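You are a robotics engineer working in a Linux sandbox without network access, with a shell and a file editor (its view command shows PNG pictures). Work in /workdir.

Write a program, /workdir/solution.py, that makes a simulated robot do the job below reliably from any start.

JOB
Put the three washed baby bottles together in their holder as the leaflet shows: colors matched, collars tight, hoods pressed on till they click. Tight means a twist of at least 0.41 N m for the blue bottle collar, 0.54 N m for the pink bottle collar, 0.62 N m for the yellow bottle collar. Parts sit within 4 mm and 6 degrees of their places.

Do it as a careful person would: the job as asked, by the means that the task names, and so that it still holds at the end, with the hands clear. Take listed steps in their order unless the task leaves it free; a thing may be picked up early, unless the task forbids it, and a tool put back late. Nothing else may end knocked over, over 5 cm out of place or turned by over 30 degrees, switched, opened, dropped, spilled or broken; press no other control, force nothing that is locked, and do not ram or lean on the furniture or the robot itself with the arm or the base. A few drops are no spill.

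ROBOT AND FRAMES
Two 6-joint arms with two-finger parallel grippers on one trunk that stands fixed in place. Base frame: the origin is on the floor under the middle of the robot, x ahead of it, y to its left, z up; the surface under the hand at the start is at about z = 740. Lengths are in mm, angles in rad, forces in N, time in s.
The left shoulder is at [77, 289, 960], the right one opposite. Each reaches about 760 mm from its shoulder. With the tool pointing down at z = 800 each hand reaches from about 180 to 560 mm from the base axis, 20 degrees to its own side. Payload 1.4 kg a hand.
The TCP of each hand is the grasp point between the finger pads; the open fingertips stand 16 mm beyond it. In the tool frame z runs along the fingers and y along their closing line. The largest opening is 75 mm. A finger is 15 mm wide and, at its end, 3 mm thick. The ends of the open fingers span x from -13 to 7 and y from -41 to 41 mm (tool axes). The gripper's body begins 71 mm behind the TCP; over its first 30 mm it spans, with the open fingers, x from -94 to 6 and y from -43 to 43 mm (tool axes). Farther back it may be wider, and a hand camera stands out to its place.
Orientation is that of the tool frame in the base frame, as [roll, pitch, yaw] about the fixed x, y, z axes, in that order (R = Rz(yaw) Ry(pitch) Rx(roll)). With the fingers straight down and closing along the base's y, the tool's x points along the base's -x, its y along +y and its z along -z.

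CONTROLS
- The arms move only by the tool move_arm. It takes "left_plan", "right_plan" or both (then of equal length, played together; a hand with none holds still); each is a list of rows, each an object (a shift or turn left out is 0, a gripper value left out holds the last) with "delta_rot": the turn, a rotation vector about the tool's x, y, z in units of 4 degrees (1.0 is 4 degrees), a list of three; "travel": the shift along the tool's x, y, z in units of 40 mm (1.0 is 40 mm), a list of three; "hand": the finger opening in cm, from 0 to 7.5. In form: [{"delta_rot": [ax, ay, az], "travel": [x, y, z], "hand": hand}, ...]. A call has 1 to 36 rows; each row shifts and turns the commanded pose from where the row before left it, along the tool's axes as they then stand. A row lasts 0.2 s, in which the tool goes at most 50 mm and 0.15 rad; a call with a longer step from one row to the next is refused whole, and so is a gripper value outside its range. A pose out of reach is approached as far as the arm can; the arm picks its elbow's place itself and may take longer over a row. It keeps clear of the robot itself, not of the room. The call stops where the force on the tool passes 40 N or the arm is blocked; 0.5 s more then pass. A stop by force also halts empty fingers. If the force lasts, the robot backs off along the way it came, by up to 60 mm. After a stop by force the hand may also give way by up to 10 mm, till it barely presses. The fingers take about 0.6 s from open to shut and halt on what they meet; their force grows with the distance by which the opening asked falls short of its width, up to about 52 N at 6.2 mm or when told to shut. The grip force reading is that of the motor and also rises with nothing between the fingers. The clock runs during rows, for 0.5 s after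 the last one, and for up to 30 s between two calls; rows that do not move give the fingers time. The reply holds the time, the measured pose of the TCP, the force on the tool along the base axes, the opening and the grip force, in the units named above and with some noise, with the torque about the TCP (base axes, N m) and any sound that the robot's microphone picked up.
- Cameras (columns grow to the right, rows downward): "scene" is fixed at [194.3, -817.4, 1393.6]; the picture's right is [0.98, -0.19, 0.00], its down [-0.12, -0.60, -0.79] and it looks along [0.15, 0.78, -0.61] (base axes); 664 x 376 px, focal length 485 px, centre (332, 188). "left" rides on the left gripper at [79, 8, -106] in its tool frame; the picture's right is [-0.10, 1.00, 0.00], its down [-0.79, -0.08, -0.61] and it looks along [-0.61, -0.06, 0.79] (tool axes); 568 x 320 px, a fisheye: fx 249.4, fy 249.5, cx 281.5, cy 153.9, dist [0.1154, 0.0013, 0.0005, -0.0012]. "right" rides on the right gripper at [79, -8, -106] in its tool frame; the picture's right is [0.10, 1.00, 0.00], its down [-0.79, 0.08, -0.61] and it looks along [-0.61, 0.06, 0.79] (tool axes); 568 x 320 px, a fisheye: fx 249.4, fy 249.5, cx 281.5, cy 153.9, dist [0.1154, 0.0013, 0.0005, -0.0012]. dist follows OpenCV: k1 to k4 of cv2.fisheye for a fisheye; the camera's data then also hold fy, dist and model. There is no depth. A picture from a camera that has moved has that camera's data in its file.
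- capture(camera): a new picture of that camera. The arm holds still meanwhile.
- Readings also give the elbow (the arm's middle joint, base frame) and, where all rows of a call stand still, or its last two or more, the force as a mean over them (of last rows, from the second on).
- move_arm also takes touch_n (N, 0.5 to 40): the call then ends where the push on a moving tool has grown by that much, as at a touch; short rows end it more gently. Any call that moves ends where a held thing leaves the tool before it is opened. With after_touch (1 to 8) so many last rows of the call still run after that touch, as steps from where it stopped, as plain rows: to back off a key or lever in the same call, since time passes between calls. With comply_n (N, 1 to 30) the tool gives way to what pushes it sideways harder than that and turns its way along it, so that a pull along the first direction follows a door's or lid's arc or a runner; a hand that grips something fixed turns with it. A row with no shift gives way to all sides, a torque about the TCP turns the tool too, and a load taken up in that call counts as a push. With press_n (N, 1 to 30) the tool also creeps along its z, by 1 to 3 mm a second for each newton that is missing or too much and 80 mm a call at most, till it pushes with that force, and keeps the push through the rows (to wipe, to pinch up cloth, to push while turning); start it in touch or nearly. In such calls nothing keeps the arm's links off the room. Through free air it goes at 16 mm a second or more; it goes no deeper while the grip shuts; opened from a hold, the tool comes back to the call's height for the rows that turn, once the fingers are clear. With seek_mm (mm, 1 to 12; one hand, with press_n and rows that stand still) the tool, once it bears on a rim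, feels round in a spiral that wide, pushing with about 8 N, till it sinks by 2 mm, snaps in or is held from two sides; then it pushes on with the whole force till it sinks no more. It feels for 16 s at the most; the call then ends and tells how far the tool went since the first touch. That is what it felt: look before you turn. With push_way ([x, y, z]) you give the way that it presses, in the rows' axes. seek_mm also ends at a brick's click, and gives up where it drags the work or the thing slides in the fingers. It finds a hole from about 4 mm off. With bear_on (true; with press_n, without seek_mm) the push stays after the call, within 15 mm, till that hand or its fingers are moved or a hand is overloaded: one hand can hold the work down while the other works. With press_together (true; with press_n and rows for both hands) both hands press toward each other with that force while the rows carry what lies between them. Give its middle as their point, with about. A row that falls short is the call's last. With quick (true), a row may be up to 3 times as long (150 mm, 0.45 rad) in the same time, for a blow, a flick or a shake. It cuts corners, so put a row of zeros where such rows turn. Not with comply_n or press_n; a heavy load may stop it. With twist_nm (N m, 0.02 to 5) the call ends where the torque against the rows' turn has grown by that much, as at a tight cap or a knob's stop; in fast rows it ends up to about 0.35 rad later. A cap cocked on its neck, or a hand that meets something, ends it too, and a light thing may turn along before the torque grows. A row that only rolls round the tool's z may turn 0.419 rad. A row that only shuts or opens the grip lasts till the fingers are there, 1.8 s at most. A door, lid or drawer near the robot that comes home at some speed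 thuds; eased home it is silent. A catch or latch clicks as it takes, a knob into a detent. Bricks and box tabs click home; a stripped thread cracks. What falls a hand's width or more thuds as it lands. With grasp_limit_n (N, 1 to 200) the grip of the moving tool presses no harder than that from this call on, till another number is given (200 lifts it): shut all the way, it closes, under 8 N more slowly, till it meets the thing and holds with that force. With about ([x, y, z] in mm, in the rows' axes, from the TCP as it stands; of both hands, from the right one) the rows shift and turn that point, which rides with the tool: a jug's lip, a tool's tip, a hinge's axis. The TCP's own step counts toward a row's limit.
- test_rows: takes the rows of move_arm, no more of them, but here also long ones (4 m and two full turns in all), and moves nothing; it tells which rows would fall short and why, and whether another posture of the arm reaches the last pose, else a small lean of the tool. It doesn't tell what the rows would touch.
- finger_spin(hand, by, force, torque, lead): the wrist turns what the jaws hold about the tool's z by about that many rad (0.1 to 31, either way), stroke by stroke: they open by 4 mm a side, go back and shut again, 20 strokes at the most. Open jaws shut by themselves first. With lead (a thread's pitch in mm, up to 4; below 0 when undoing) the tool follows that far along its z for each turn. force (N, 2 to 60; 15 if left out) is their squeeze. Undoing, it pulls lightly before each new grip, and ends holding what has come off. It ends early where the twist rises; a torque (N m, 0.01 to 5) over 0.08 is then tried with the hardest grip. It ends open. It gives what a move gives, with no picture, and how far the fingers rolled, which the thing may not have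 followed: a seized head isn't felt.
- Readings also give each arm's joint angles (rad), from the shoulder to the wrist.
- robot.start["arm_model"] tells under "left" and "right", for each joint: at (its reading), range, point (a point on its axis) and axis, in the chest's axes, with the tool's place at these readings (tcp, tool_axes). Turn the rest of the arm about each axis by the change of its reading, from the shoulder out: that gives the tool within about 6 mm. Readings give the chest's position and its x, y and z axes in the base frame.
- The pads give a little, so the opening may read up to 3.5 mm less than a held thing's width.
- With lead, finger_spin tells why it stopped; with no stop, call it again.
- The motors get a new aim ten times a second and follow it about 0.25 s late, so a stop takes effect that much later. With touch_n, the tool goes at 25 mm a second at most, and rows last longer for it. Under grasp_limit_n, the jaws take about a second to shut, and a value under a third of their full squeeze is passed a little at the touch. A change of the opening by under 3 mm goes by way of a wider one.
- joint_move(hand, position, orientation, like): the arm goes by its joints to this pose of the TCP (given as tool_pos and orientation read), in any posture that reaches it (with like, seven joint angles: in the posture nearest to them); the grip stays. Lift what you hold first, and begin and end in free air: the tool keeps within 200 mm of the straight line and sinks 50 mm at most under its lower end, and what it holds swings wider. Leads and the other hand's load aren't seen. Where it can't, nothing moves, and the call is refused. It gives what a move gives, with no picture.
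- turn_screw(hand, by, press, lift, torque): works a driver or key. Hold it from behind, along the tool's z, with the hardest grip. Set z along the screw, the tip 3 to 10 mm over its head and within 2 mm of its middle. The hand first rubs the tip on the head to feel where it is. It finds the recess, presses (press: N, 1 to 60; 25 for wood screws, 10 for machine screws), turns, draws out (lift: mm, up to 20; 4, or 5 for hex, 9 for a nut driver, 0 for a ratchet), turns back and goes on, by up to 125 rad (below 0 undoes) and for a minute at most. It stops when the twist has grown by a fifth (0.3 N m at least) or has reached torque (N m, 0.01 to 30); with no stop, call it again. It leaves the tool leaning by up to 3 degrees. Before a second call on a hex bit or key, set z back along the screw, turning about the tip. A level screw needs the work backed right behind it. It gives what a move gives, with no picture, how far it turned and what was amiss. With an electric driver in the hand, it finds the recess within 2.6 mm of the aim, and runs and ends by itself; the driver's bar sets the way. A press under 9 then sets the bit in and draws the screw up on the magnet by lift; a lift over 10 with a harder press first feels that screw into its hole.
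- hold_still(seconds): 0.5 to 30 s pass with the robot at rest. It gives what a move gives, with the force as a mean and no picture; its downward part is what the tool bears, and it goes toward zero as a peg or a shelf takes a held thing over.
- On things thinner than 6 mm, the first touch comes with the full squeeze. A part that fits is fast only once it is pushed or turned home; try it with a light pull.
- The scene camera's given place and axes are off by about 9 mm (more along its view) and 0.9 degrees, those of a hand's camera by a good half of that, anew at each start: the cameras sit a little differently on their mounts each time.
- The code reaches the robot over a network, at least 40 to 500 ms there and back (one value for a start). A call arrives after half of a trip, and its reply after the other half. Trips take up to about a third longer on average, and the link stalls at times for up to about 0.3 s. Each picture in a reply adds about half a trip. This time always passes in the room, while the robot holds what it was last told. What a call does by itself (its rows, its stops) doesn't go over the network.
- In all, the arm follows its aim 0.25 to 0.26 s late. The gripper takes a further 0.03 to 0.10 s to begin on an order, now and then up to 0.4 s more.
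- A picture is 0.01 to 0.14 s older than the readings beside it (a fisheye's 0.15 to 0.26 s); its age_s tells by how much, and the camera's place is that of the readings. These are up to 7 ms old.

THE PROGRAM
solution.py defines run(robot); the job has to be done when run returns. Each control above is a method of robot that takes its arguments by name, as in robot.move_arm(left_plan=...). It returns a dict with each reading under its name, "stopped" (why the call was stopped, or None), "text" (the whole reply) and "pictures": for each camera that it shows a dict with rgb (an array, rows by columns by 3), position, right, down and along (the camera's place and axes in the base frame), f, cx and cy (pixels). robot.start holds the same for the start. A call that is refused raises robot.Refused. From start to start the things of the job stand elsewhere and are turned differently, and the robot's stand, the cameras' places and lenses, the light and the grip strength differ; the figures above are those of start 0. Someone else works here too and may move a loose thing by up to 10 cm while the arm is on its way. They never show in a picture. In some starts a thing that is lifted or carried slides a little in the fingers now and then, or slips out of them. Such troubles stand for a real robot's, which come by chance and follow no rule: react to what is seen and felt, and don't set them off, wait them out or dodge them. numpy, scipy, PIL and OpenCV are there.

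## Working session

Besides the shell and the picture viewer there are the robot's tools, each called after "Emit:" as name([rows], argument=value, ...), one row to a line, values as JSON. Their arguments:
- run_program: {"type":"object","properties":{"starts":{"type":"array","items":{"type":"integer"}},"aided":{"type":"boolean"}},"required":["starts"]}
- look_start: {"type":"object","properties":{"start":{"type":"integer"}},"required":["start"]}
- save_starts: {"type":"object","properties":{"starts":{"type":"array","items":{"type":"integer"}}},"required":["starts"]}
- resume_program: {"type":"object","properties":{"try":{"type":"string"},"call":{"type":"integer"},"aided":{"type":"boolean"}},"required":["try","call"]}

Start 0 reads:
time_s: 0.0
left_tool_pos: [316.6, 113.0, 959.2]
left_orientation: [3.138, 0.01, 3.142]
left_contact_force: [0.3, 0.4, 0.3]
left_moment: [-0.05, -0.01, 0.02]
left_gripper_width: 75.1
left_finger_force: 0.0
left_joint angles: [0.562, 0.311, 0.0, 1.546, 1.278, 1.58, 0.56]
left_elbow: [145.0, 246.1, 1211.1]
right_tool_pos: [325.1, -225.1, 959.1]
right_orientation: [3.131, 0.007, 3.141]
right_contact_force: [0.3, -0.7, -0.2]
right_moment: [0.02, 0.0, -0.03]
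right_gripper_width: 75.1
right_finger_force: 0.2
right_joint angles: [0.234, 0.169, 0.0, 1.724, 1.241, 1.562, 0.234]
right_elbow: [123.2, -284.9, 1219.8]
chest position: [0.0, -0.1, 960.1]
chest axes: [[1.0, 0.0, 0.0], [0.0, 1.0, 0.0], [0.0, 0.0, 1.0]]
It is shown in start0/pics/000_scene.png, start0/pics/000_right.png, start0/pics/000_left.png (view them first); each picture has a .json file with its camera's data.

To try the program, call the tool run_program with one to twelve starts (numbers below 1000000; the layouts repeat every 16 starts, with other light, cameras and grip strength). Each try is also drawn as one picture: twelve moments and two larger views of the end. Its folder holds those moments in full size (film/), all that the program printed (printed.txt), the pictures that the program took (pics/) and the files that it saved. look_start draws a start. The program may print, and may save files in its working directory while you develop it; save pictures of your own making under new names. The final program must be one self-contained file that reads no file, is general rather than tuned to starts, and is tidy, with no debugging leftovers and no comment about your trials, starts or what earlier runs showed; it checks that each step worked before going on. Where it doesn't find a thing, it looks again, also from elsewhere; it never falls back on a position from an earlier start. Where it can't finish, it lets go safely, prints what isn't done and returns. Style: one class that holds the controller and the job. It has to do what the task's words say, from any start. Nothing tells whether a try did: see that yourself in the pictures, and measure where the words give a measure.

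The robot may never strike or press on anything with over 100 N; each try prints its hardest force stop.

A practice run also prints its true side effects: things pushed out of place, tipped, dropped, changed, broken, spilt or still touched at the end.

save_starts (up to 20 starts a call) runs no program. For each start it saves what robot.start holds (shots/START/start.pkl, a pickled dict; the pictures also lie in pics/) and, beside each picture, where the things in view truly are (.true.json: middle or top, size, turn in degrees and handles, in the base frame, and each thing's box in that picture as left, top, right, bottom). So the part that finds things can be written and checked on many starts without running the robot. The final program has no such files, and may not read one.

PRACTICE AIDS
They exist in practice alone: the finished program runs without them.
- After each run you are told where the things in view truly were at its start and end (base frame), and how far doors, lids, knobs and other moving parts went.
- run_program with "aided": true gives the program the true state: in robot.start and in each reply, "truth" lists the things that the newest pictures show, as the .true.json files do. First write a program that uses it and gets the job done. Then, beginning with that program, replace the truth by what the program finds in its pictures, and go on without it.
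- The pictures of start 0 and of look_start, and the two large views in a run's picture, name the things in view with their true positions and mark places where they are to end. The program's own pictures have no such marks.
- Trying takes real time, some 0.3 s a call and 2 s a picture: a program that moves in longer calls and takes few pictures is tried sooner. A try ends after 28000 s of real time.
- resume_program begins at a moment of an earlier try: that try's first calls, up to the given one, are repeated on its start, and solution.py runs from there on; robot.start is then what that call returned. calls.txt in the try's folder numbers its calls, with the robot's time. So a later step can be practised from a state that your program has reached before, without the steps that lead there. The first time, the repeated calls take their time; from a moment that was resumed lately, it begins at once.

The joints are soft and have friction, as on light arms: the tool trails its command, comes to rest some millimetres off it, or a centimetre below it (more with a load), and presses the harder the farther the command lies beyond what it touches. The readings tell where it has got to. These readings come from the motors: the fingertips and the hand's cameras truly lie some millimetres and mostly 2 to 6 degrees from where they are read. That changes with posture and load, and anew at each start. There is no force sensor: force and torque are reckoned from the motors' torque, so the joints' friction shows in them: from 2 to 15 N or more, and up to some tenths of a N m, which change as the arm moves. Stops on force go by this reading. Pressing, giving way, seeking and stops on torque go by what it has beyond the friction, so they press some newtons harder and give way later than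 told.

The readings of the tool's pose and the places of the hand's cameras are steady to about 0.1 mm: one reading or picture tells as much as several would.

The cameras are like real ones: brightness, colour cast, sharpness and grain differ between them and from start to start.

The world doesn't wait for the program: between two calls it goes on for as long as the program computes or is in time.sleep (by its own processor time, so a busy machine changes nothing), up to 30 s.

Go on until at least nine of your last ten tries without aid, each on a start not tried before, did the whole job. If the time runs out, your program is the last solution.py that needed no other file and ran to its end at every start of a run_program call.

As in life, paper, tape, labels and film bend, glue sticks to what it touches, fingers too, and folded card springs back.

```bash
cd /workdir; ls -laR . | head -50; cat start0/pics/*.json; nproc; free -g; python3 -c "import sys, cv2, scipy, numpy; print(sys.version, cv2.__version__, scipy.__version__, numpy.__version__)"
```

```text
.:
total 16
drwxr-xr-x  4 agent agent 4096 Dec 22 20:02 .
drwxr-xr-x 22 root  root  4096 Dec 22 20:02 ..
drwxr-xr-x  2 agent agent 4096 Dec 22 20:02 pics
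drwxr-xr-x  3 agent agent 4096 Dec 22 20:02 start0

./pics:
total 8
drwxr-xr-x 2 agent agent 4096 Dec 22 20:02 .
drwxr-xr-x 4 agent agent 4096 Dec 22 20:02 ..

./start0:
total 12
drwxr-xr-x 3 agent agent 4096 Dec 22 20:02 .
drwxr-xr-x 4 agent agent 4096 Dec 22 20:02 ..
drwxr-xr-x 2 agent agent 4096 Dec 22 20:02 pics

./start0/pics:
total 992
drwxr-xr-x 2 agent agent   4096 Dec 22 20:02 .
drwxr-xr-x 3 agent agent   4096 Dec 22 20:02 ..
-rw-r--r-- 1 agent agent    273 Jan  1  1970 000_left.json
-rw-r--r-- 1 agent agent 282921 Jan  1  1970 000_left.png
-rw-r--r-- 1 agent agent    272 Jan  1  1970 000_right.json
-rw-r--r-- 1 agent agent 305735 Jan  1  1970 000_right.png
-rw-r--r-- 1 agent agent    196 Jan  1  1970 000_scene.json
-rw-r--r-- 1 agent agent 399312 Jan  1  1970 000_scene.png
{"position": [237.3, 120.0, 1064.9], "right": [0.0973, 0.9953, 0.0047], "down": [0.7806, -0.0793, 0.6199], "along": [0.6173, -0.0566, -0.7847], "f": 249.4, "cx": 281.5, "cy": 153.9, "fy": 249.5, "dist": [0.1154, 0.0013, 0.0005, -0.0012], "model": "fisheye", "age_s": 0.195}{"position": [243.8, -233.7, 1064.2], "right": [-0.0982, 0.9951, 0.0092], "down": [0.783, 0.0715, 0.6179], "along": [0.6143, 0.0679, -0.7862], "f": 249.4, "cx": 281.5, "cy": 153.9, "fy": 249.5, "dist": [0.1154, 0.0013, 0.0005, -0.0012], "model": "fisheye", "age_s": 0.244}{"position": [194.3, -817.4, 1393.6], "right": [0.9814, -0.192, 0.0], "down": [-0.1166, -0.5959, -0.7945], "along": [0.1525, 0.7797, -0.6072], "f": 485.0, "cx": 332.0, "cy": 188.0, "age_s": 0.041}2
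               total        used        free      shared  buff/cache   available
Mem:               3           0           3           0           0           3
Swap:              0           0           0
3.13.15 (main, Aug  5 2026, 12:25:43) [GCC 15.3.0] 4.12.0 1.16.1 2.3.5
```

View /workdir/start0/pics/000_scene.png

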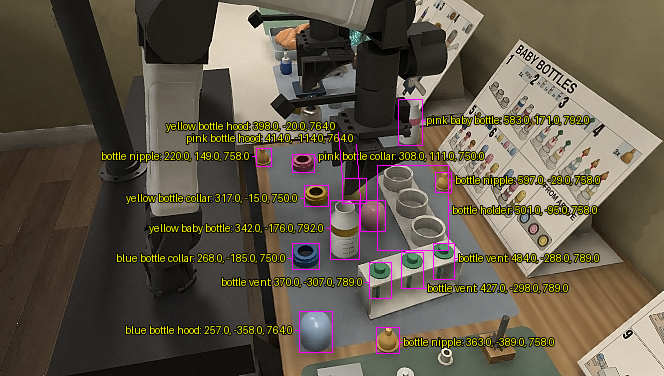

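View /workdir/start0/pics/000_right.png

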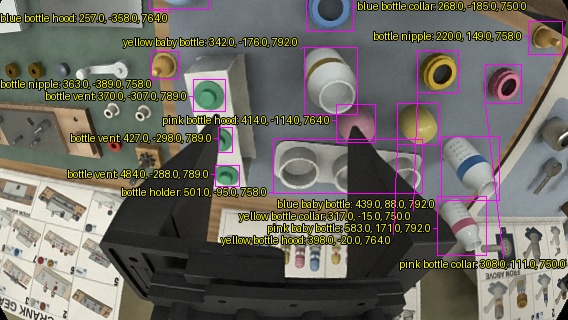

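View /workdir/start0/pics/000_left.png

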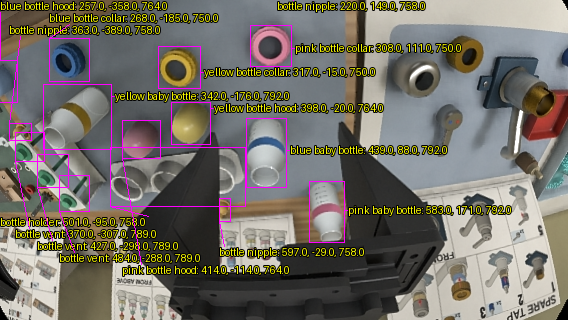

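Emit:
save_starts(starts=[0,1,2,3,4,5,6,7,8,9,10,11,12,13,14,15])

```text
shots/0: start.pkl, pics/000_scene.true.json, pics/000_right.true.json, pics/000_left.true.json
shots/1: start.pkl, pics/000_scene.true.json, pics/000_right.true.json, pics/000_left.true.json
shots/2: start.pkl, pics/000_scene.true.json, pics/000_right.true.json, pics/000_left.true.json
shots/3: start.pkl, pics/000_scene.true.json, pics/000_right.true.json, pics/000_left.true.json
shots/4: start.pkl, pics/000_scene.true.json, pics/000_right.true.json, pics/000_left.true.json
shots/5: start.pkl, pics/000_scene.true.json, pics/000_right.true.json, pics/000_left.true.json
shots/6: start.pkl, pics/000_scene.true.json, pics/000_right.true.json, pics/000_left.true.json
shots/7: start.pkl, pics/000_scene.true.json, pics/000_right.true.json, pics/000_left.true.json
shots/8: start.pkl, pics/000_scene.true.json, pics/000_right.true.json, pics/000_left.true.json
shots/9: start.pkl, pics/000_scene.true.json, pics/000_right.true.json, pics/000_left.true.json
shots/10: start.pkl, pics/000_scene.true.json, pics/000_right.true.json, pics/000_left.true.json
shots/11: start.pkl, pics/000_scene.true.json, pics/000_right.true.json, pics/000_left.true.json
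shots/12: start.pkl, pics/000_scene.true.json, pics/000_right.true.json, pics/000_left.true.json
shots/13: start.pkl, pics/000_scene.true.json, pics/000_right.true.json, pics/000_left.true.json
shots/14: start.pkl, pics/000_scene.true.json, pics/000_right.true.json, pics/000_left.true.json
shots/15: start.pkl, pics/000_scene.true.json, pics/000_right.true.json, pics/000_left.true.json
```

Emit:
look_start(start=1)

```text
time_s: 0.0
left_tool_pos: [352.5, 181.1, 959.3]
left_orientation: [3.137, 0.007, -3.14]
left_contact_force: [-0.3, 0.5, -0.3]
left_moment: [0.03, -0.01, -0.03]
left_gripper_width: 75.0
left_finger_force: 0.1
left_joint angles: [0.344, 0.323, 0.0, 1.529, 1.285, 1.578, 0.344]
left_elbow: [157.9, 265.0, 1209.9]
right_tool_pos: [322.9, -88.1, 959.3]
right_orientation: [-3.138, 0.007, -3.136]
right_contact_force: [0.1, -0.3, 0.0]
right_moment: [-0.02, -0.04, -0.01]
right_gripper_width: 75.0
right_finger_force: 0.1
right_joint angles: [0.607, 0.387, 0.0, 1.442, 1.309, 1.578, 0.604]
right_elbow: [157.9, -232.1, 1204.0]
chest position: [-0.1, 0.3, 959.9]
chest axes: [[1.0, 0.0004, 0.0], [-0.0004, 1.0, 0.0], [0.0, 0.0, 1.0]]
pictures: runs/002_start1/pics/000_scene.png, runs/002_start1/pics/000_right.png, runs/002_start1/pics/000_left.png
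```

```bash
cd /workdir; ls -R shots/0 runs; cat shots/0/pics/000_scene.true.json; echo; python3 -c "
import pickle
s=pickle.load(open('shots/0/start.pkl','rb'))
for k,v in s.items():
    if k=='pictures':
        for c,p in v.items(): print(c,{a:(b if a!='rgb' else b.shape) for a,b in p.items()})
    else: print(k,repr(v))
"
```

```text
runs:
002_start1

runs/002_start1:
pics

runs/002_start1/pics:
000_left.json
000_left.png
000_right.json
000_right.png
000_scene.json
000_scene.png

shots/0:
pics
start.pkl

shots/0/pics:
000_left.json
000_left.png
000_left.true.json
000_right.json
000_right.png
000_right.true.json
000_scene.json
000_scene.png
000_scene.true.json
{"time_s": 0.0, "things": [{"name": "bottle holder", "centre": [501.0, -95.0, 758.0], "size": [256.0, 80.0, 36.0], "yaw": -89.0, "tilt": 0, "foot_top_z": [740.0, 776.0], "box": [377, 165, 448, 250]}, {"name": "blue baby bottle", "centre": [439.0, 88.0, 792.0], "size": [52.0, 52.0, 105.0], "yaw": -38.0, "tilt": 0, "foot_top_z": [740.0, 845.0]}, {"name": "bottle vent", "centre": [370.0, -307.0, 789.0], "size": [34.0, 34.0, 75.0], "yaw": -80.0, "tilt": 0, "foot_top_z": [752.0, 827.0], "box": [369, 262, 391, 298]}, {"name": "bottle nipple", "centre": [220.0, 149.0, 758.0], "size": [34.0, 34.0, 37.0], "yaw": 20.0, "tilt": 0, "foot_top_z": [740.0, 777.0], "box": [256, 148, 271, 166]}, {"name": "pink baby bottle", "centre": [583.0, 171.0, 792.0], "size": [52.0, 52.0, 105.0], "yaw": -73.0, "tilt": 0, "foot_top_z": [740.0, 845.0], "box": [398, 99, 422, 145]}, {"name": "bottle vent", "centre": [427.0, -298.0, 789.0], "size": [34.0, 34.0, 75.0], "yaw": -80.0, "tilt": 0, "foot_top_z": [752.0, 827.0], "box": [401, 252, 423, 288]}, {"name": "bottle nipple", "centre": [597.0, -29.0, 758.0], "size": [34.0, 34.0, 37.0], "yaw":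 174.0, "tilt": 0, "foot_top_z": [740.0, 777.0], "box": [435, 172, 451, 192]}, {"name": "yellow baby bottle", "centre": [342.0, -176.0, 792.0], "size": [52.0, 52.0, 105.0], "yaw": 7.0, "tilt": 0, "foot_top_z": [740.0, 845.0], "box": [330, 200, 359, 259]}, {"name": "bottle vent", "centre": [484.0, -288.0, 789.0], "size": [34.0, 34.0, 75.0], "yaw": -80.0, "tilt": 0, "foot_top_z": [752.0, 827.0], "box": [433, 243, 454, 279]}, {"name": "bottle nipple", "centre": [363.0, -389.0, 758.0], "size": [34.0, 34.0, 37.0], "yaw": 122.0, "tilt": 0, "foot_top_z": [740.0, 777.0], "box": [376, 327, 399, 353]}, {"name": "blue bottle collar", "centre": [268.0, -185.0, 750.0], "size": [49.0, 49.0, 20.0], "yaw": -93.0, "tilt": 0, "foot_top_z": [740.0, 760.0], "box": [292, 243, 319, 269]}, {"name": "blue bottle hood", "centre": [257.0, -358.0, 764.0], "size": [48.0, 48.0, 48.0], "yaw": -27.0, "tilt": 0, "foot_top_z": [740.0, 788.0], "box": [299, 311, 332, 352]}, {"name": "pink bottle collar", "centre": [308.0, 111.0, 750.0], "size": [49.0, 49.0, 20.0], "yaw": -109.0, "tilt": 0, "foot_top_z": [740.0, 760.0], "box": [292, 154, 314, 172]}, {"name": "pink bottle hood", "centre": [414.0, -114.0, 764.0], "size": [48.0, 48.0, 48.0], "yaw": 4.0, "tilt": 0, "foot_top_z": [740.0, 788.0], "box": [360, 200, 385, 231]}, {"name": "yellow bottle collar", "centre": [317.0, -15.0, 750.0], "size": [49.0, 49.0, 20.0], "yaw": -86.0, "tilt": 0, "foot_top_z": [740.0, 760.0], "box": [304, 185, 328, 206]}, {"name": "yellow bottle hood", "centre": [398.0, -20.0, 764.0], "size": [48.0, 48.0, 48.0], "yaw": -25.0, "tilt": 0, "foot_top_z": [740.0, 788.0], "box": [342, 178, 366, 203]}]}
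stopped None
text 'time_s: 0.0\nleft_tool_pos: [316.6, 113.0, 959.2]\nleft_orientation: [3.138, 0.01, 3.142]\nleft_contact_force: [0.3, 0.4, 0.3]\nleft_moment: [-0.05, -0.01, 0.02]\nleft_gripper_width: 75.1\nleft_finger_force: 0.0\nleft_joint angles: [0.562, 0.311, 0.0, 1.546, 1.278, 1.58, 0.56]\nleft_elbow: [145.0, 246.1, 1211.1]\nright_tool_pos: [325.1, -225.1, 959.1]\nright_orientation: [3.131, 0.007, 3.141]\nright_contact_force: [0.3, -0.7, -0.2]\nright_moment: [0.02, 0.0, -0.03]\nright_gripper_width: 75.1\nright_finger_force: 0.2\nright_joint angles: [0.234, 0.169, 0.0, 1.724, 1.241, 1.562, 0.234]\nright_elbow: [123.2, -284.9, 1219.8]\nchest position: [0.0, -0.1, 960.1]\nchest axes: [[1.0, 0.0, 0.0], [0.0, 1.0, 0.0], [0.0, 0.0, 1.0]]'
time_s 0.0
left_tool_pos [316.6, 113.0, 959.2]
left_orientation [3.138, 0.01, 3.142]
left_contact_force [0.3, 0.4, 0.3]
left_moment [-0.05, -0.01, 0.02]
left_gripper_width 75.1
left_finger_force 0.0
left_joint angles [0.562, 0.311, 0.0, 1.546, 1.278, 1.58, 0.56]
left_elbow [145.0, 246.1, 1211.1]
right_tool_pos [325.1, -225.1, 959.1]
right_orientation [3.131, 0.007, 3.141]
right_contact_force [0.3, -0.7, -0.2]
right_moment [0.02, 0.0, -0.03]
right_gripper_width 75.1
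right_finger_force 0.2
right_joint angles [0.234, 0.169, 0.0, 1.724, 1.241, 1.562, 0.234]
right_elbow [123.2, -284.9, 1219.8]
chest position [0.0, -0.1, 960.1]
chest axes [[1.0, 0.0, 0.0], [0.0, 1.0, 0.0], [0.0, 0.0, 1.0]]
scene {'position': array([ 194.3, -817.4, 1393.6]), 'right': array([ 0.9814, -0.192 ,  0.    ]), 'down': array([-0.1166, -0.5959, -0.7945]), 'along': array([ 0.1525,  0.7797, -0.6072]), 'f': 485.0, 'cx': 332.0, 'cy': 188.0, 'age_s': 0.041, 'rgb': (376, 664, 3)}
right {'position': array([ 243.8, -233.7, 1064.2]), 'right': array([-0.0982,  0.9951,  0.0092]), 'down': array([0.783 , 0.0715, 0.6179]), 'along': array([ 0.6143,  0.0679, -0.7862]), 'f': 249.4, 'cx': 281.5, 'cy': 153.9, 'fy': 249.5, 'dist': array([ 0.1154,  0.0013,  0.0005, -0.0012]), 'model': 'fisheye', 'age_s': 0.244, 'rgb': (320, 568, 3)}
left {'position': array([ 237.3,  120. , 1064.9]), 'right': array([0.0973, 0.9953, 0.0047]), 'down': array([ 0.7806, -0.0793,  0.6199]), 'along': array([ 0.6173, -0.0566, -0.7847]), 'f': 249.4, 'cx': 281.5, 'cy': 153.9, 'fy': 249.5, 'dist': array([ 0.1154,  0.0013,  0.0005, -0.0012]), 'model': 'fisheye', 'age_s': 0.195, 'rgb': (320, 568, 3)}
arm_model {'left': {'at': [0.5613, 0.31015, 0.0, 1.54671, 1.2781, 1.57987, 0.56095], 'range': [[-2.58309, 3.01942], [-1.53589, 2.05949], [0.0, 0.0], [0.03491, 3.05433], [-1.53589, 1.53589], [0.03491, 3.10669], [-2.05949, 2.05949]], 'point': [[60.0, 300.0, -40.9], [76.9, 289.3, 0.0], [76.9, 289.3, 0.0], [145.1, 246.4, 251.4], [358.4, 112.3, 239.8], [392.3, 91.0, 166.1], [359.2, 112.2, 130.5]], 'axis': [[0.0, 0.0, -1.0], [0.5324, 0.8465, 0.0], [0.0, 0.0, 0.0], [0.5324, 0.8465, 0.0], [0.5324, 0.8465, 0.0], [0.8465, -0.5323, 0.0066], [-0.0104, -0.0041, 0.9999]], 'slides': [False, False, False, False, False, False, False], 'tcp':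 [316.6, 112.8, -0.9], 'tool_axes': [[-0.9999, 0.0004, -0.0104], [0.0004, 1.0, 0.0041], [0.0104, 0.0041, -0.9999]]}, 'right': {'at': [0.23422, 0.1686, 0.0, 1.72386, 1.24058, 1.56259, 0.23422], 'range': [[-2.58309, 3.01942], [-1.53589, 2.05949], [0.0, 0.0], [0.03491, 3.05433], [-1.53589, 1.53589], [0.03491, 3.10669], [-2.05949, 2.05949]], 'point': [[60.0, -300.0, -40.9], [79.4, -295.3, 0.0], [79.4, -295.3, 0.0], [122.5, -285.1, 260.3], [367.1, -226.7, 239.7], [406.1, -217.4, 166.1], [367.9, -226.2, 130.5]], 'axis': [[0.0, 0.0, 1.0], [-0.2322, 0.9727, 0.0], [0.0, 0.0, 0.0], [-0.2322, 0.9727, 0.0], [-0.2322, 0.9727, 0.0], [-0.9726, -0.2322, -0.0087], [0.0066, 0.01, -0.9999]], 'slides': [False, False, False, False, False, False, False], 'tcp': [324.8, -224.9, -0.8], 'tool_axes': [[-1.0, -0.0001, -0.0066], [-0.0001, 1.0, 0.01], [0.0066, 0.01, -0.9999]]}}
```

View /workdir/runs/002_start1/pics/000_scene.png

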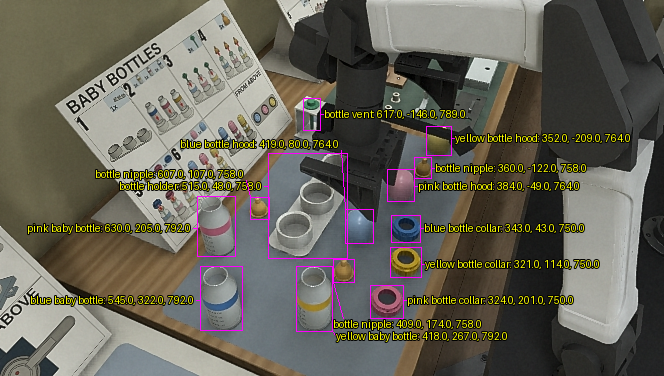

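```bash
cd /workdir; mkdir -p view tools; cat > tools/montage.py <<'E'
import sys, cv2, numpy as np
def montage(files, out, cols=2, scale=1.0, labels=None):
    ims=[cv2.imread(f) if isinstance(f,str) else f for f in files]
    ims=[cv2.resize(i,None,fx=scale,fy=scale,interpolation=cv2.INTER_CUBIC) for i in ims]
    h=max(i.shape[0] for i in ims); w=max(i.shape[1] for i in ims)
    rows=(len(ims)+cols-1)//cols
    M=np.zeros((rows*h,cols*w,3),np.uint8)
    for k,i in enumerate(ims):
        r,c=divmod(k,cols); M[r*h:r*h+i.shape[0],c*w:c*w+i.shape[1]]=i
        l=labels[k] if labels else (files[k][-28:] if isinstance(files[k],str) else str(k))
        cv2.putText(M,l,(c*w+3,r*h+12),0,0.4,(0,255,255),1)
    cv2.imwrite(out,M)
if __name__=='__main__':
    montage(sys.argv[4:],sys.argv[1],int(sys.argv[2]),float(sys.argv[3]))
E
python3 tools/montage.py view/a.png 3 1 shots/{0,1,2,3,4,5,6,7,8}/pics/000_scene.png
python3 tools/montage.py view/b.png 3 1 shots/{9,10,11,12,13,14,15}/pics/000_scene.png
python3 - <<'E'
import json,pickle
for s in range(16):
    st=pickle.load(open(f'shots/{s}/start.pkl','rb'))
    T={}
    for c in ['scene','left','right']:
        for t in json.load(open(f'shots/{s}/pics/000_{c}.true.json'))['things']:
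            T[(t['name'],tuple(t['centre']))]=t
    p=st['pictures']['scene']
    print('==',s,p['position'],p['f'],st['left_tool_pos'],st['right_tool_pos'],st['chest position'])
    print('  '+'; '.join(f"{k[0].replace('bottle ','').replace('baby ','')} {int(k[1][0])},{int(k[1][1])}"+(f",{int(k[1][2])} y{T[k]['yaw']}" if 'holder' in k[0] else '') for k in sorted(T)))
E
```

```text
== 0 [ 194.3 -817.4 1393.6] 485.0 [316.6, 113.0, 959.2] [325.1, -225.1, 959.1] [0.0, -0.1, 960.1]
  blue bottle 439,88; blue collar 268,-185; blue hood 257,-358; holder 501,-95,758 y-89.0; nipple 220,149; nipple 363,-389; nipple 597,-29; vent 370,-307; vent 427,-298; vent 484,-288; pink bottle 583,171; pink collar 308,111; pink hood 414,-114; yellow bottle 342,-176; yellow collar 317,-15; yellow hood 398,-20
== 1 [ 227.1  652.4 1440.3] 516.5 [352.5, 181.1, 959.3] [322.9, -88.1, 959.3] [-0.1, 0.3, 959.9]
  blue bottle 545,322; blue collar 343,43; blue hood 419,80; holder 515,48,758 y-92.0; nipple 360,-122; nipple 409,174; nipple 607,107; vent 502,-133; vent 560,-140; vent 617,-146; pink bottle 630,205; pink collar 324,201; pink hood 384,-49; yellow bottle 418,267; yellow collar 321,114; yellow hood 352,-209
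== 2 [  88.4  489.5 1618.8] 376.4 [294.4, 405.0, 957.4] [325.9, -269.2, 1007.8] [-0.1, -0.0, 959.8]
  blue bottle 468,-162; blue collar 381,-161; blue hood 473,-374; holder 627,-174,758 y-90.0; nipple 398,-424; nipple 420,114; nipple 649,17; vent 572,-414; vent 629,-408; vent 687,-402; pink bottle 618,102; pink collar 469,-42; pink hood 467,-282; yellow bottle 462,41; yellow collar 375,-77; yellow hood 395,-260
== 3 [  -81.1 -1221.2  1925.4] 516.5 [262.9, 79.9, 1004.9] [348.8, -184.1, 959.0] [-0.0, 0.1, 960.0]
  blue bottle 401,215; blue collar 383,-25; blue hood 305,-332; holder 468,-93,758 y-92.0; nipple 243,82; nipple 269,13; nipple 589,-65; vent 418,-342; vent 472,-320; vent 526,-298; pink bottle 552,96; pink collar 335,117; pink hood 366,-161; yellow bottle 458,118; yellow collar 289,-54; yellow hood 276,-205
== 4 [-391.2 -964.2 2059.3] 516.5 [311.3, 342.0, 964.2] [312.0, -360.8, 959.3] [-0.1, -0.1, 959.9]
  blue bottle 570,129; blue collar 315,43; blue hood 282,-54; holder 462,209,758 y-98.0; nipple 243,92; nipple 252,233; nipple 297,337; vent 398,-108; vent 456,-105; vent 514,-101; pink bottle 641,351; pink collar 355,160; pink hood 425,22; yellow bottle 358,251; yellow collar 269,163; yellow hood 572,16
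== 5 [ 222.3 -141.4 1790.1] 436.3 [306.5, 130.0, 959.6] [274.0, -447.0, 957.2] [0.0, 0.0, 959.8]
  blue bottle 399,276; blue collar 396,-26; blue hood 372,-238; holder 557,-4,758 y-85.0; nipple 277,-12; nipple 455,62; nipple 534,178; vent 470,-251; vent 528,-250; vent 586,-248; pink bottle 634,256; pink collar 441,152; pink hood 426,-101; yellow bottle 507,260; yellow collar 364,186; yellow hood 284,-137
== 6 [ 298.6 -669.3 1604.8] 515.5 [296.1, 154.7, 1002.5] [271.6, -447.3, 961.3] [0.1, -0.0, 960.2]
  blue bottle 486,132; blue collar 364,-122; blue hood 589,-185; holder 612,44,758 y-85.0; nipple 326,-48; nipple 478,-9; nipple 751,194; vent 508,-312; vent 566,-313; vent 624,-315; pink bottle 529,218; pink collar 361,112; pink hood 507,-173; yellow bottle 357,218; yellow collar 374,40; yellow hood 484,-90
== 7 [  52.   872.9 1639.4] 516.5 [294.3, 156.0, 1011.0] [272.6, -445.7, 994.1] [-0.0, -0.2, 960.1]
  blue bottle 399,317; blue collar 259,-18; blue hood 351,-225; holder 503,-38,758 y99.0; nipple 364,-62; nipple 408,59; nipple 499,249; vent 440,-250; vent 498,-252; vent 556,-255; pink bottle 493,180; pink collar 261,163; pink hood 390,-142; yellow bottle 366,141; yellow collar 321,56; yellow hood 269,-141
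== 8 [ 137.   535.3 1611.2] 376.2 [277.0, 439.9, 957.7] [376.9, -214.0, 958.7] [-0.0, 0.2, 960.2]
  blue bottle 633,95; blue collar 380,-92; blue hood 361,-313; holder 600,-86,758 y-90.0; nipple 438,-266; nipple 509,67; nipple 680,-27; vent 533,-363; vent 591,-363; vent 649,-362; pink bottle 400,166; pink collar 432,69; pink hood 493,-149; yellow bottle 557,176; yellow collar 364,-6; yellow hood 481,-43
== 9 [-123.2 1169.  1935.7] 516.5 [305.5, 132.0, 1010.2] [274.8, -453.4, 967.3] [0.1, 0.1, 960.0]
  blue bottle 720,320; blue collar 363,21; blue hood 382,-122; holder 558,81,758 y-56.0; nipple 352,-42; nipple 405,183; nipple 468,-216; vent 531,-200; vent 589,-204; vent 647,-208; pink bottle 640,261; pink collar 423,315; pink hood 485,-107; yellow bottle 536,274; yellow collar 409,97; yellow hood 390,-212
== 10 [ 102.8  581.6 1440.8] 516.5 [304.0, 138.1, 958.8] [302.7, -138.7, 959.1] [0.2, 0.2, 960.2]
  blue bottle 523,243; blue collar 347,-49; blue hood 377,-205; holder 536,-20,758 y-86.0; nipple 406,105; nipple 446,39; nipple 627,-42; vent 498,-235; vent 554,-221; vent 611,-207; pink bottle 609,211; pink collar 331,112; pink hood 414,-91; yellow bottle 398,198; yellow collar 350,21; yellow hood 286,-131
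== 11 [  48.4 1012.1 1502.6] 516.5 [295.2, 159.9, 989.1] [321.8, -88.1, 963.7] [-0.0, 0.0, 960.1]
  blue bottle 468,224; blue collar 304,-18; blue hood 436,-227; holder 588,72,758 y-100.0; nipple 307,155; nipple 397,-86; nipple 462,104; vent 517,-144; vent 574,-155; vent 631,-165; pink bottle 610,274; pink collar 359,225; pink hood 439,21; yellow bottle 378,317; yellow collar 365,88; yellow hood 316,-178
== 12 [ 260.  -270.3 1782.7] 478.0 [318.1, 100.1, 960.2] [255.9, -472.6, 957.3] [0.0, 0.1, 960.0]
  blue bottle 429,149; blue collar 391,-91; blue hood 410,-274; holder 530,-72,758 y-89.0; nipple 256,-30; nipple 300,-220; nipple 623,56; vent 497,-285; vent 554,-295; vent 611,-306; pink bottle 593,186; pink collar 434,60; pink hood 409,-181; yellow bottle 340,219; yellow collar 306,50; yellow hood 513,132
== 13 [ 249.6  761.7 1332.9] 491.8 [296.6, 262.9, 959.0] [396.5, -296.8, 959.6] [0.0, -0.0, 960.1]
  blue bottle 457,243; blue collar 282,46; blue hood 346,-199; holder 514,50,758 y-89.0; nipple 249,173; nipple 420,157; nipple 634,324; vent 434,-213; vent 492,-208; vent 550,-203; pink bottle 549,235; pink collar 375,292; pink hood 393,-48; yellow bottle 260,290; yellow collar 316,126; yellow hood 414,55
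== 14 [ 102.  -938.2 1501.1] 516.5 [350.8, 181.5, 959.1] [265.7, -77.8, 1016.7] [-0.1, -0.0, 959.8]
  blue bottle 437,157; blue collar 331,-6; blue hood 331,-233; holder 550,14,758 y-90.0; nipple 313,252; nipple 392,-159; nipple 634,108; vent 466,-190; vent 518,-216; vent 569,-242; pink bottle 565,211; pink collar 351,165; pink hood 450,-5; yellow bottle 414,257; yellow collar 347,82; yellow hood 307,-133
== 15 [ 164.8 -180.9 1757.7] 335.5 [324.0, 260.6, 957.9] [288.6, -420.9, 956.2] [-0.1, 0.1, 959.9]
  blue bottle 470,79; blue collar 358,-17; blue hood 399,-205; holder 625,20,758 y-80.0; nipple 427,276; nipple 454,-6; nipple 493,270; vent 481,-169; vent 539,-172; vent 597,-174; pink bottle 596,221; pink collar 429,191; pink hood 481,-81; yellow bottle 513,201; yellow collar 356,107; yellow hood 351,-116
```

View /workdir/view/a.png

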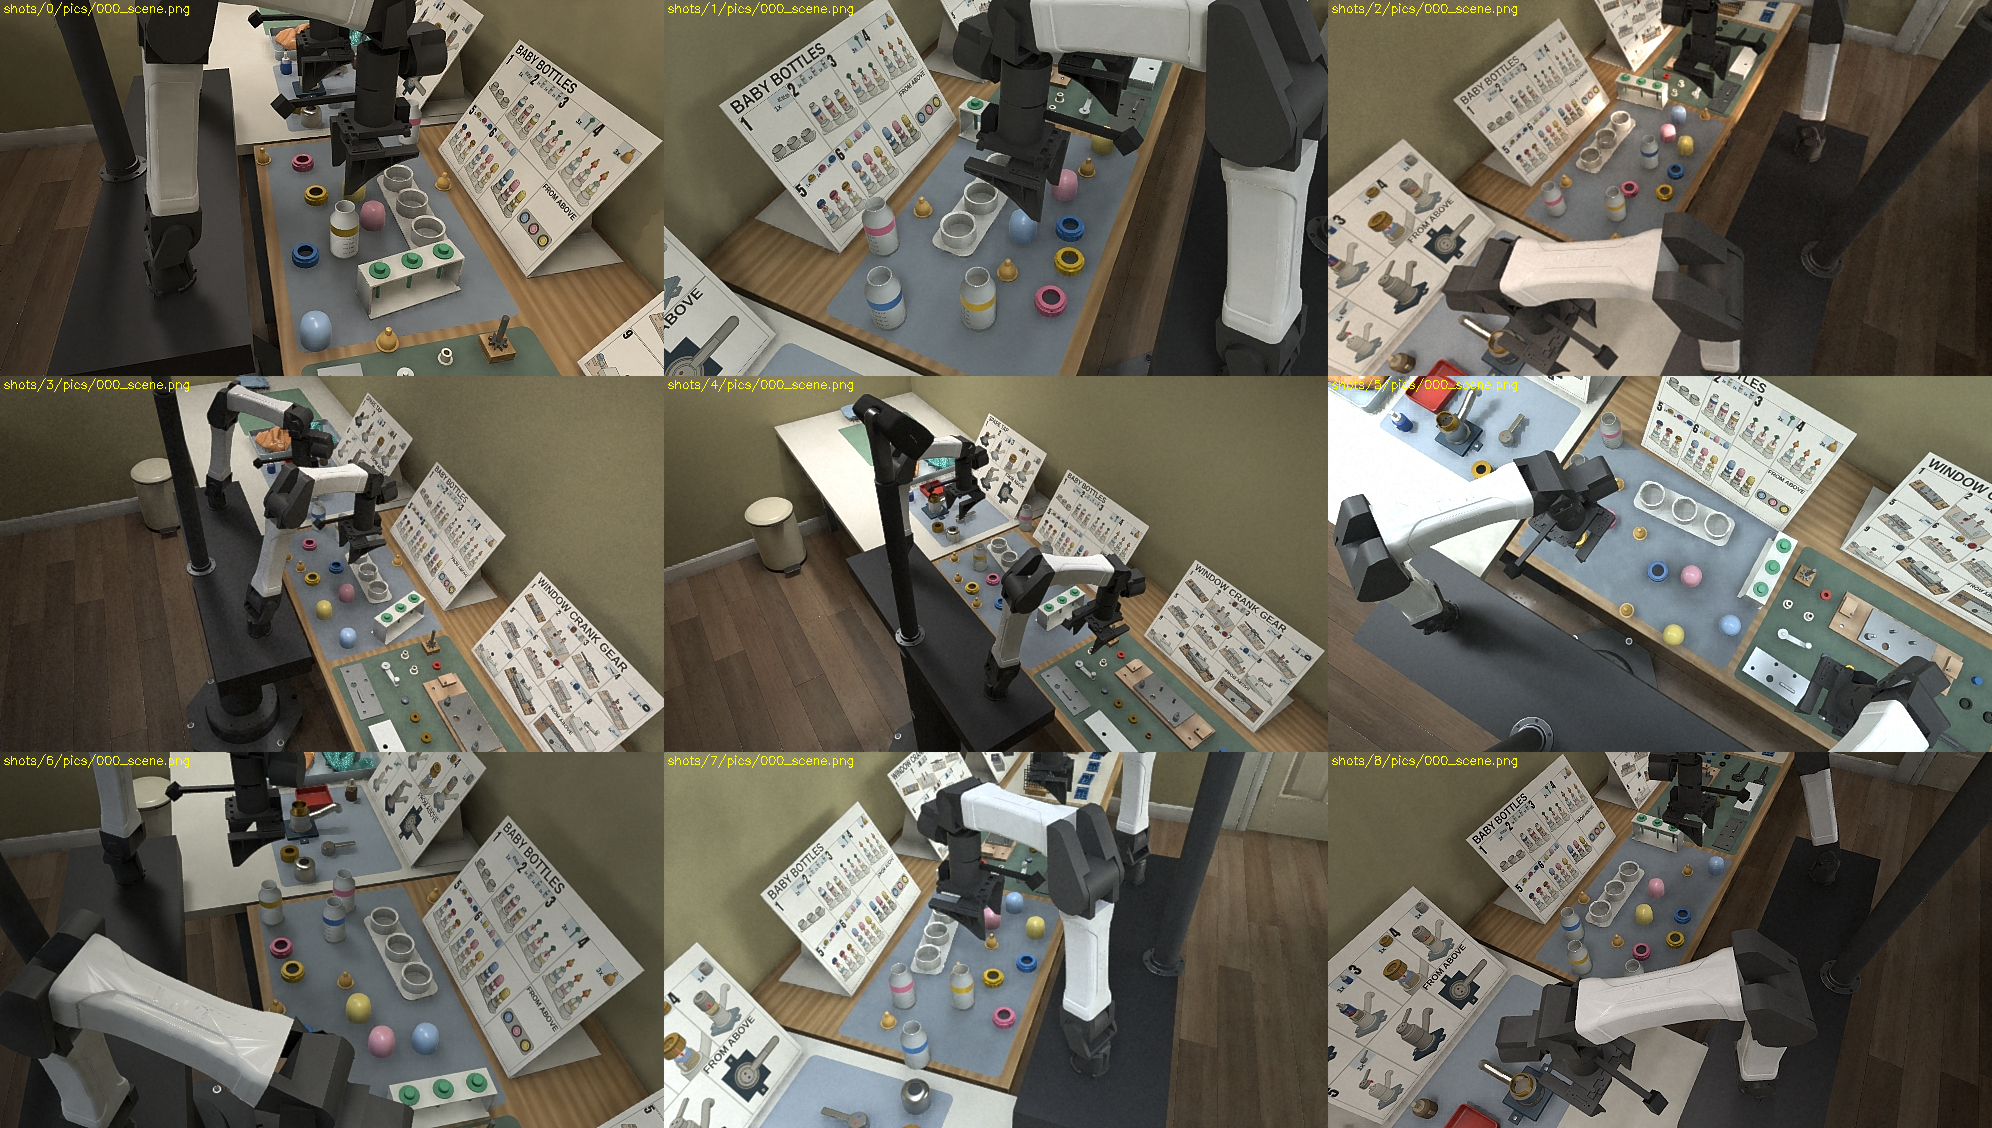

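View /workdir/view/b.png

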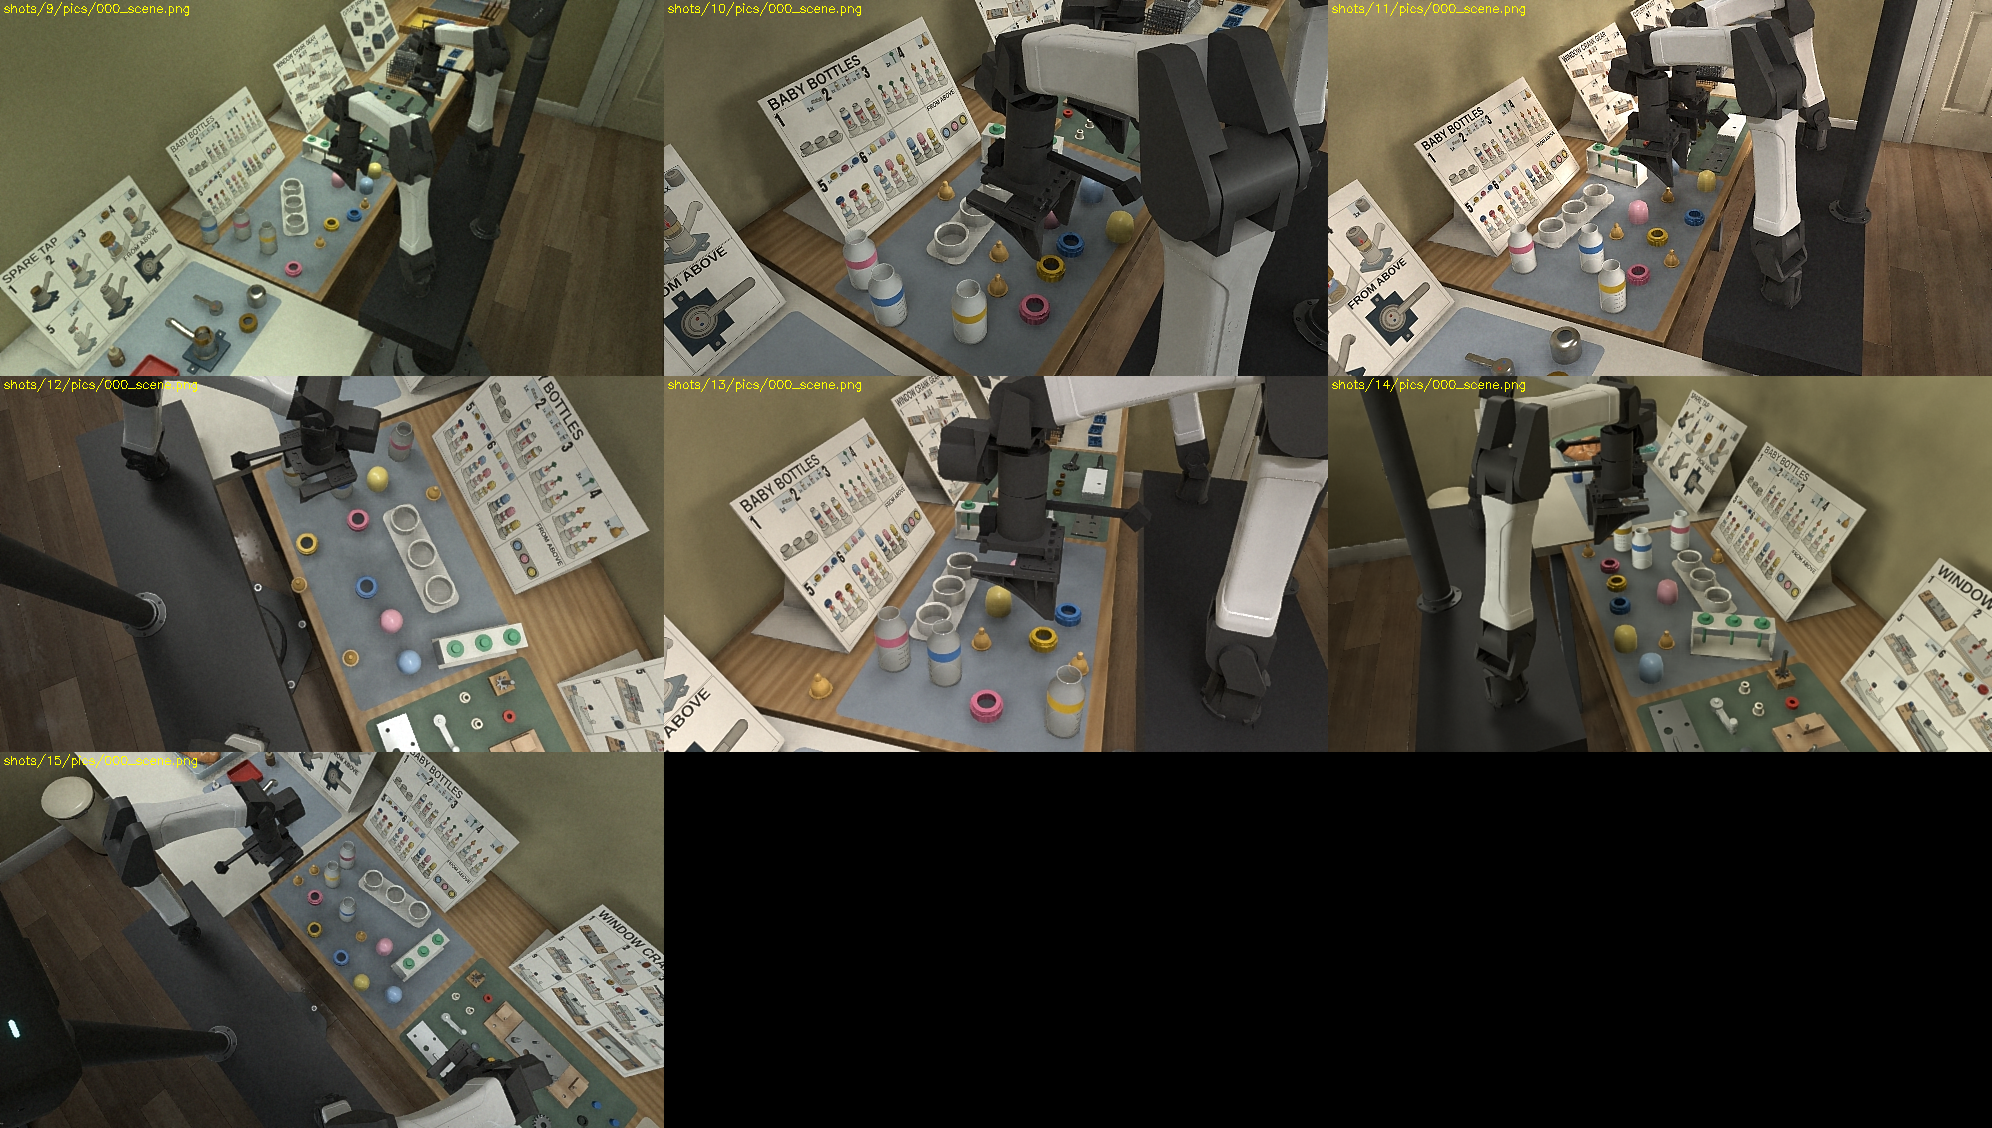

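```bash
cd /workdir; python3 - <<'E'
import cv2, numpy as np
def rect(f,pts,out):
    im=cv2.imread(f)
    H=cv2.getPerspectiveTransform(np.float32(pts),np.float32([[0,0],[1000,0],[1000,750],[0,750]]))
    return cv2.warpPerspective(im,H,(1000,750),flags=cv2.INTER_LANCZOS4)
a=rect('shots/1/pics/000_scene.png',[[54,108],[245,-8],[293,122],[166,256]],'')
b=rect('shots/0/pics/000_scene.png',[[518,39],[664,140],[531,278],[437,151]],'')
cv2.imwrite('view/a.png',np.hstack([a,b]))
E
python3 tools/montage.py view/b.png 2 1.7 shots/{0,1}/pics/000_left.png shots/{0,1}/pics/000_right.png
```

```text
(no output)
```

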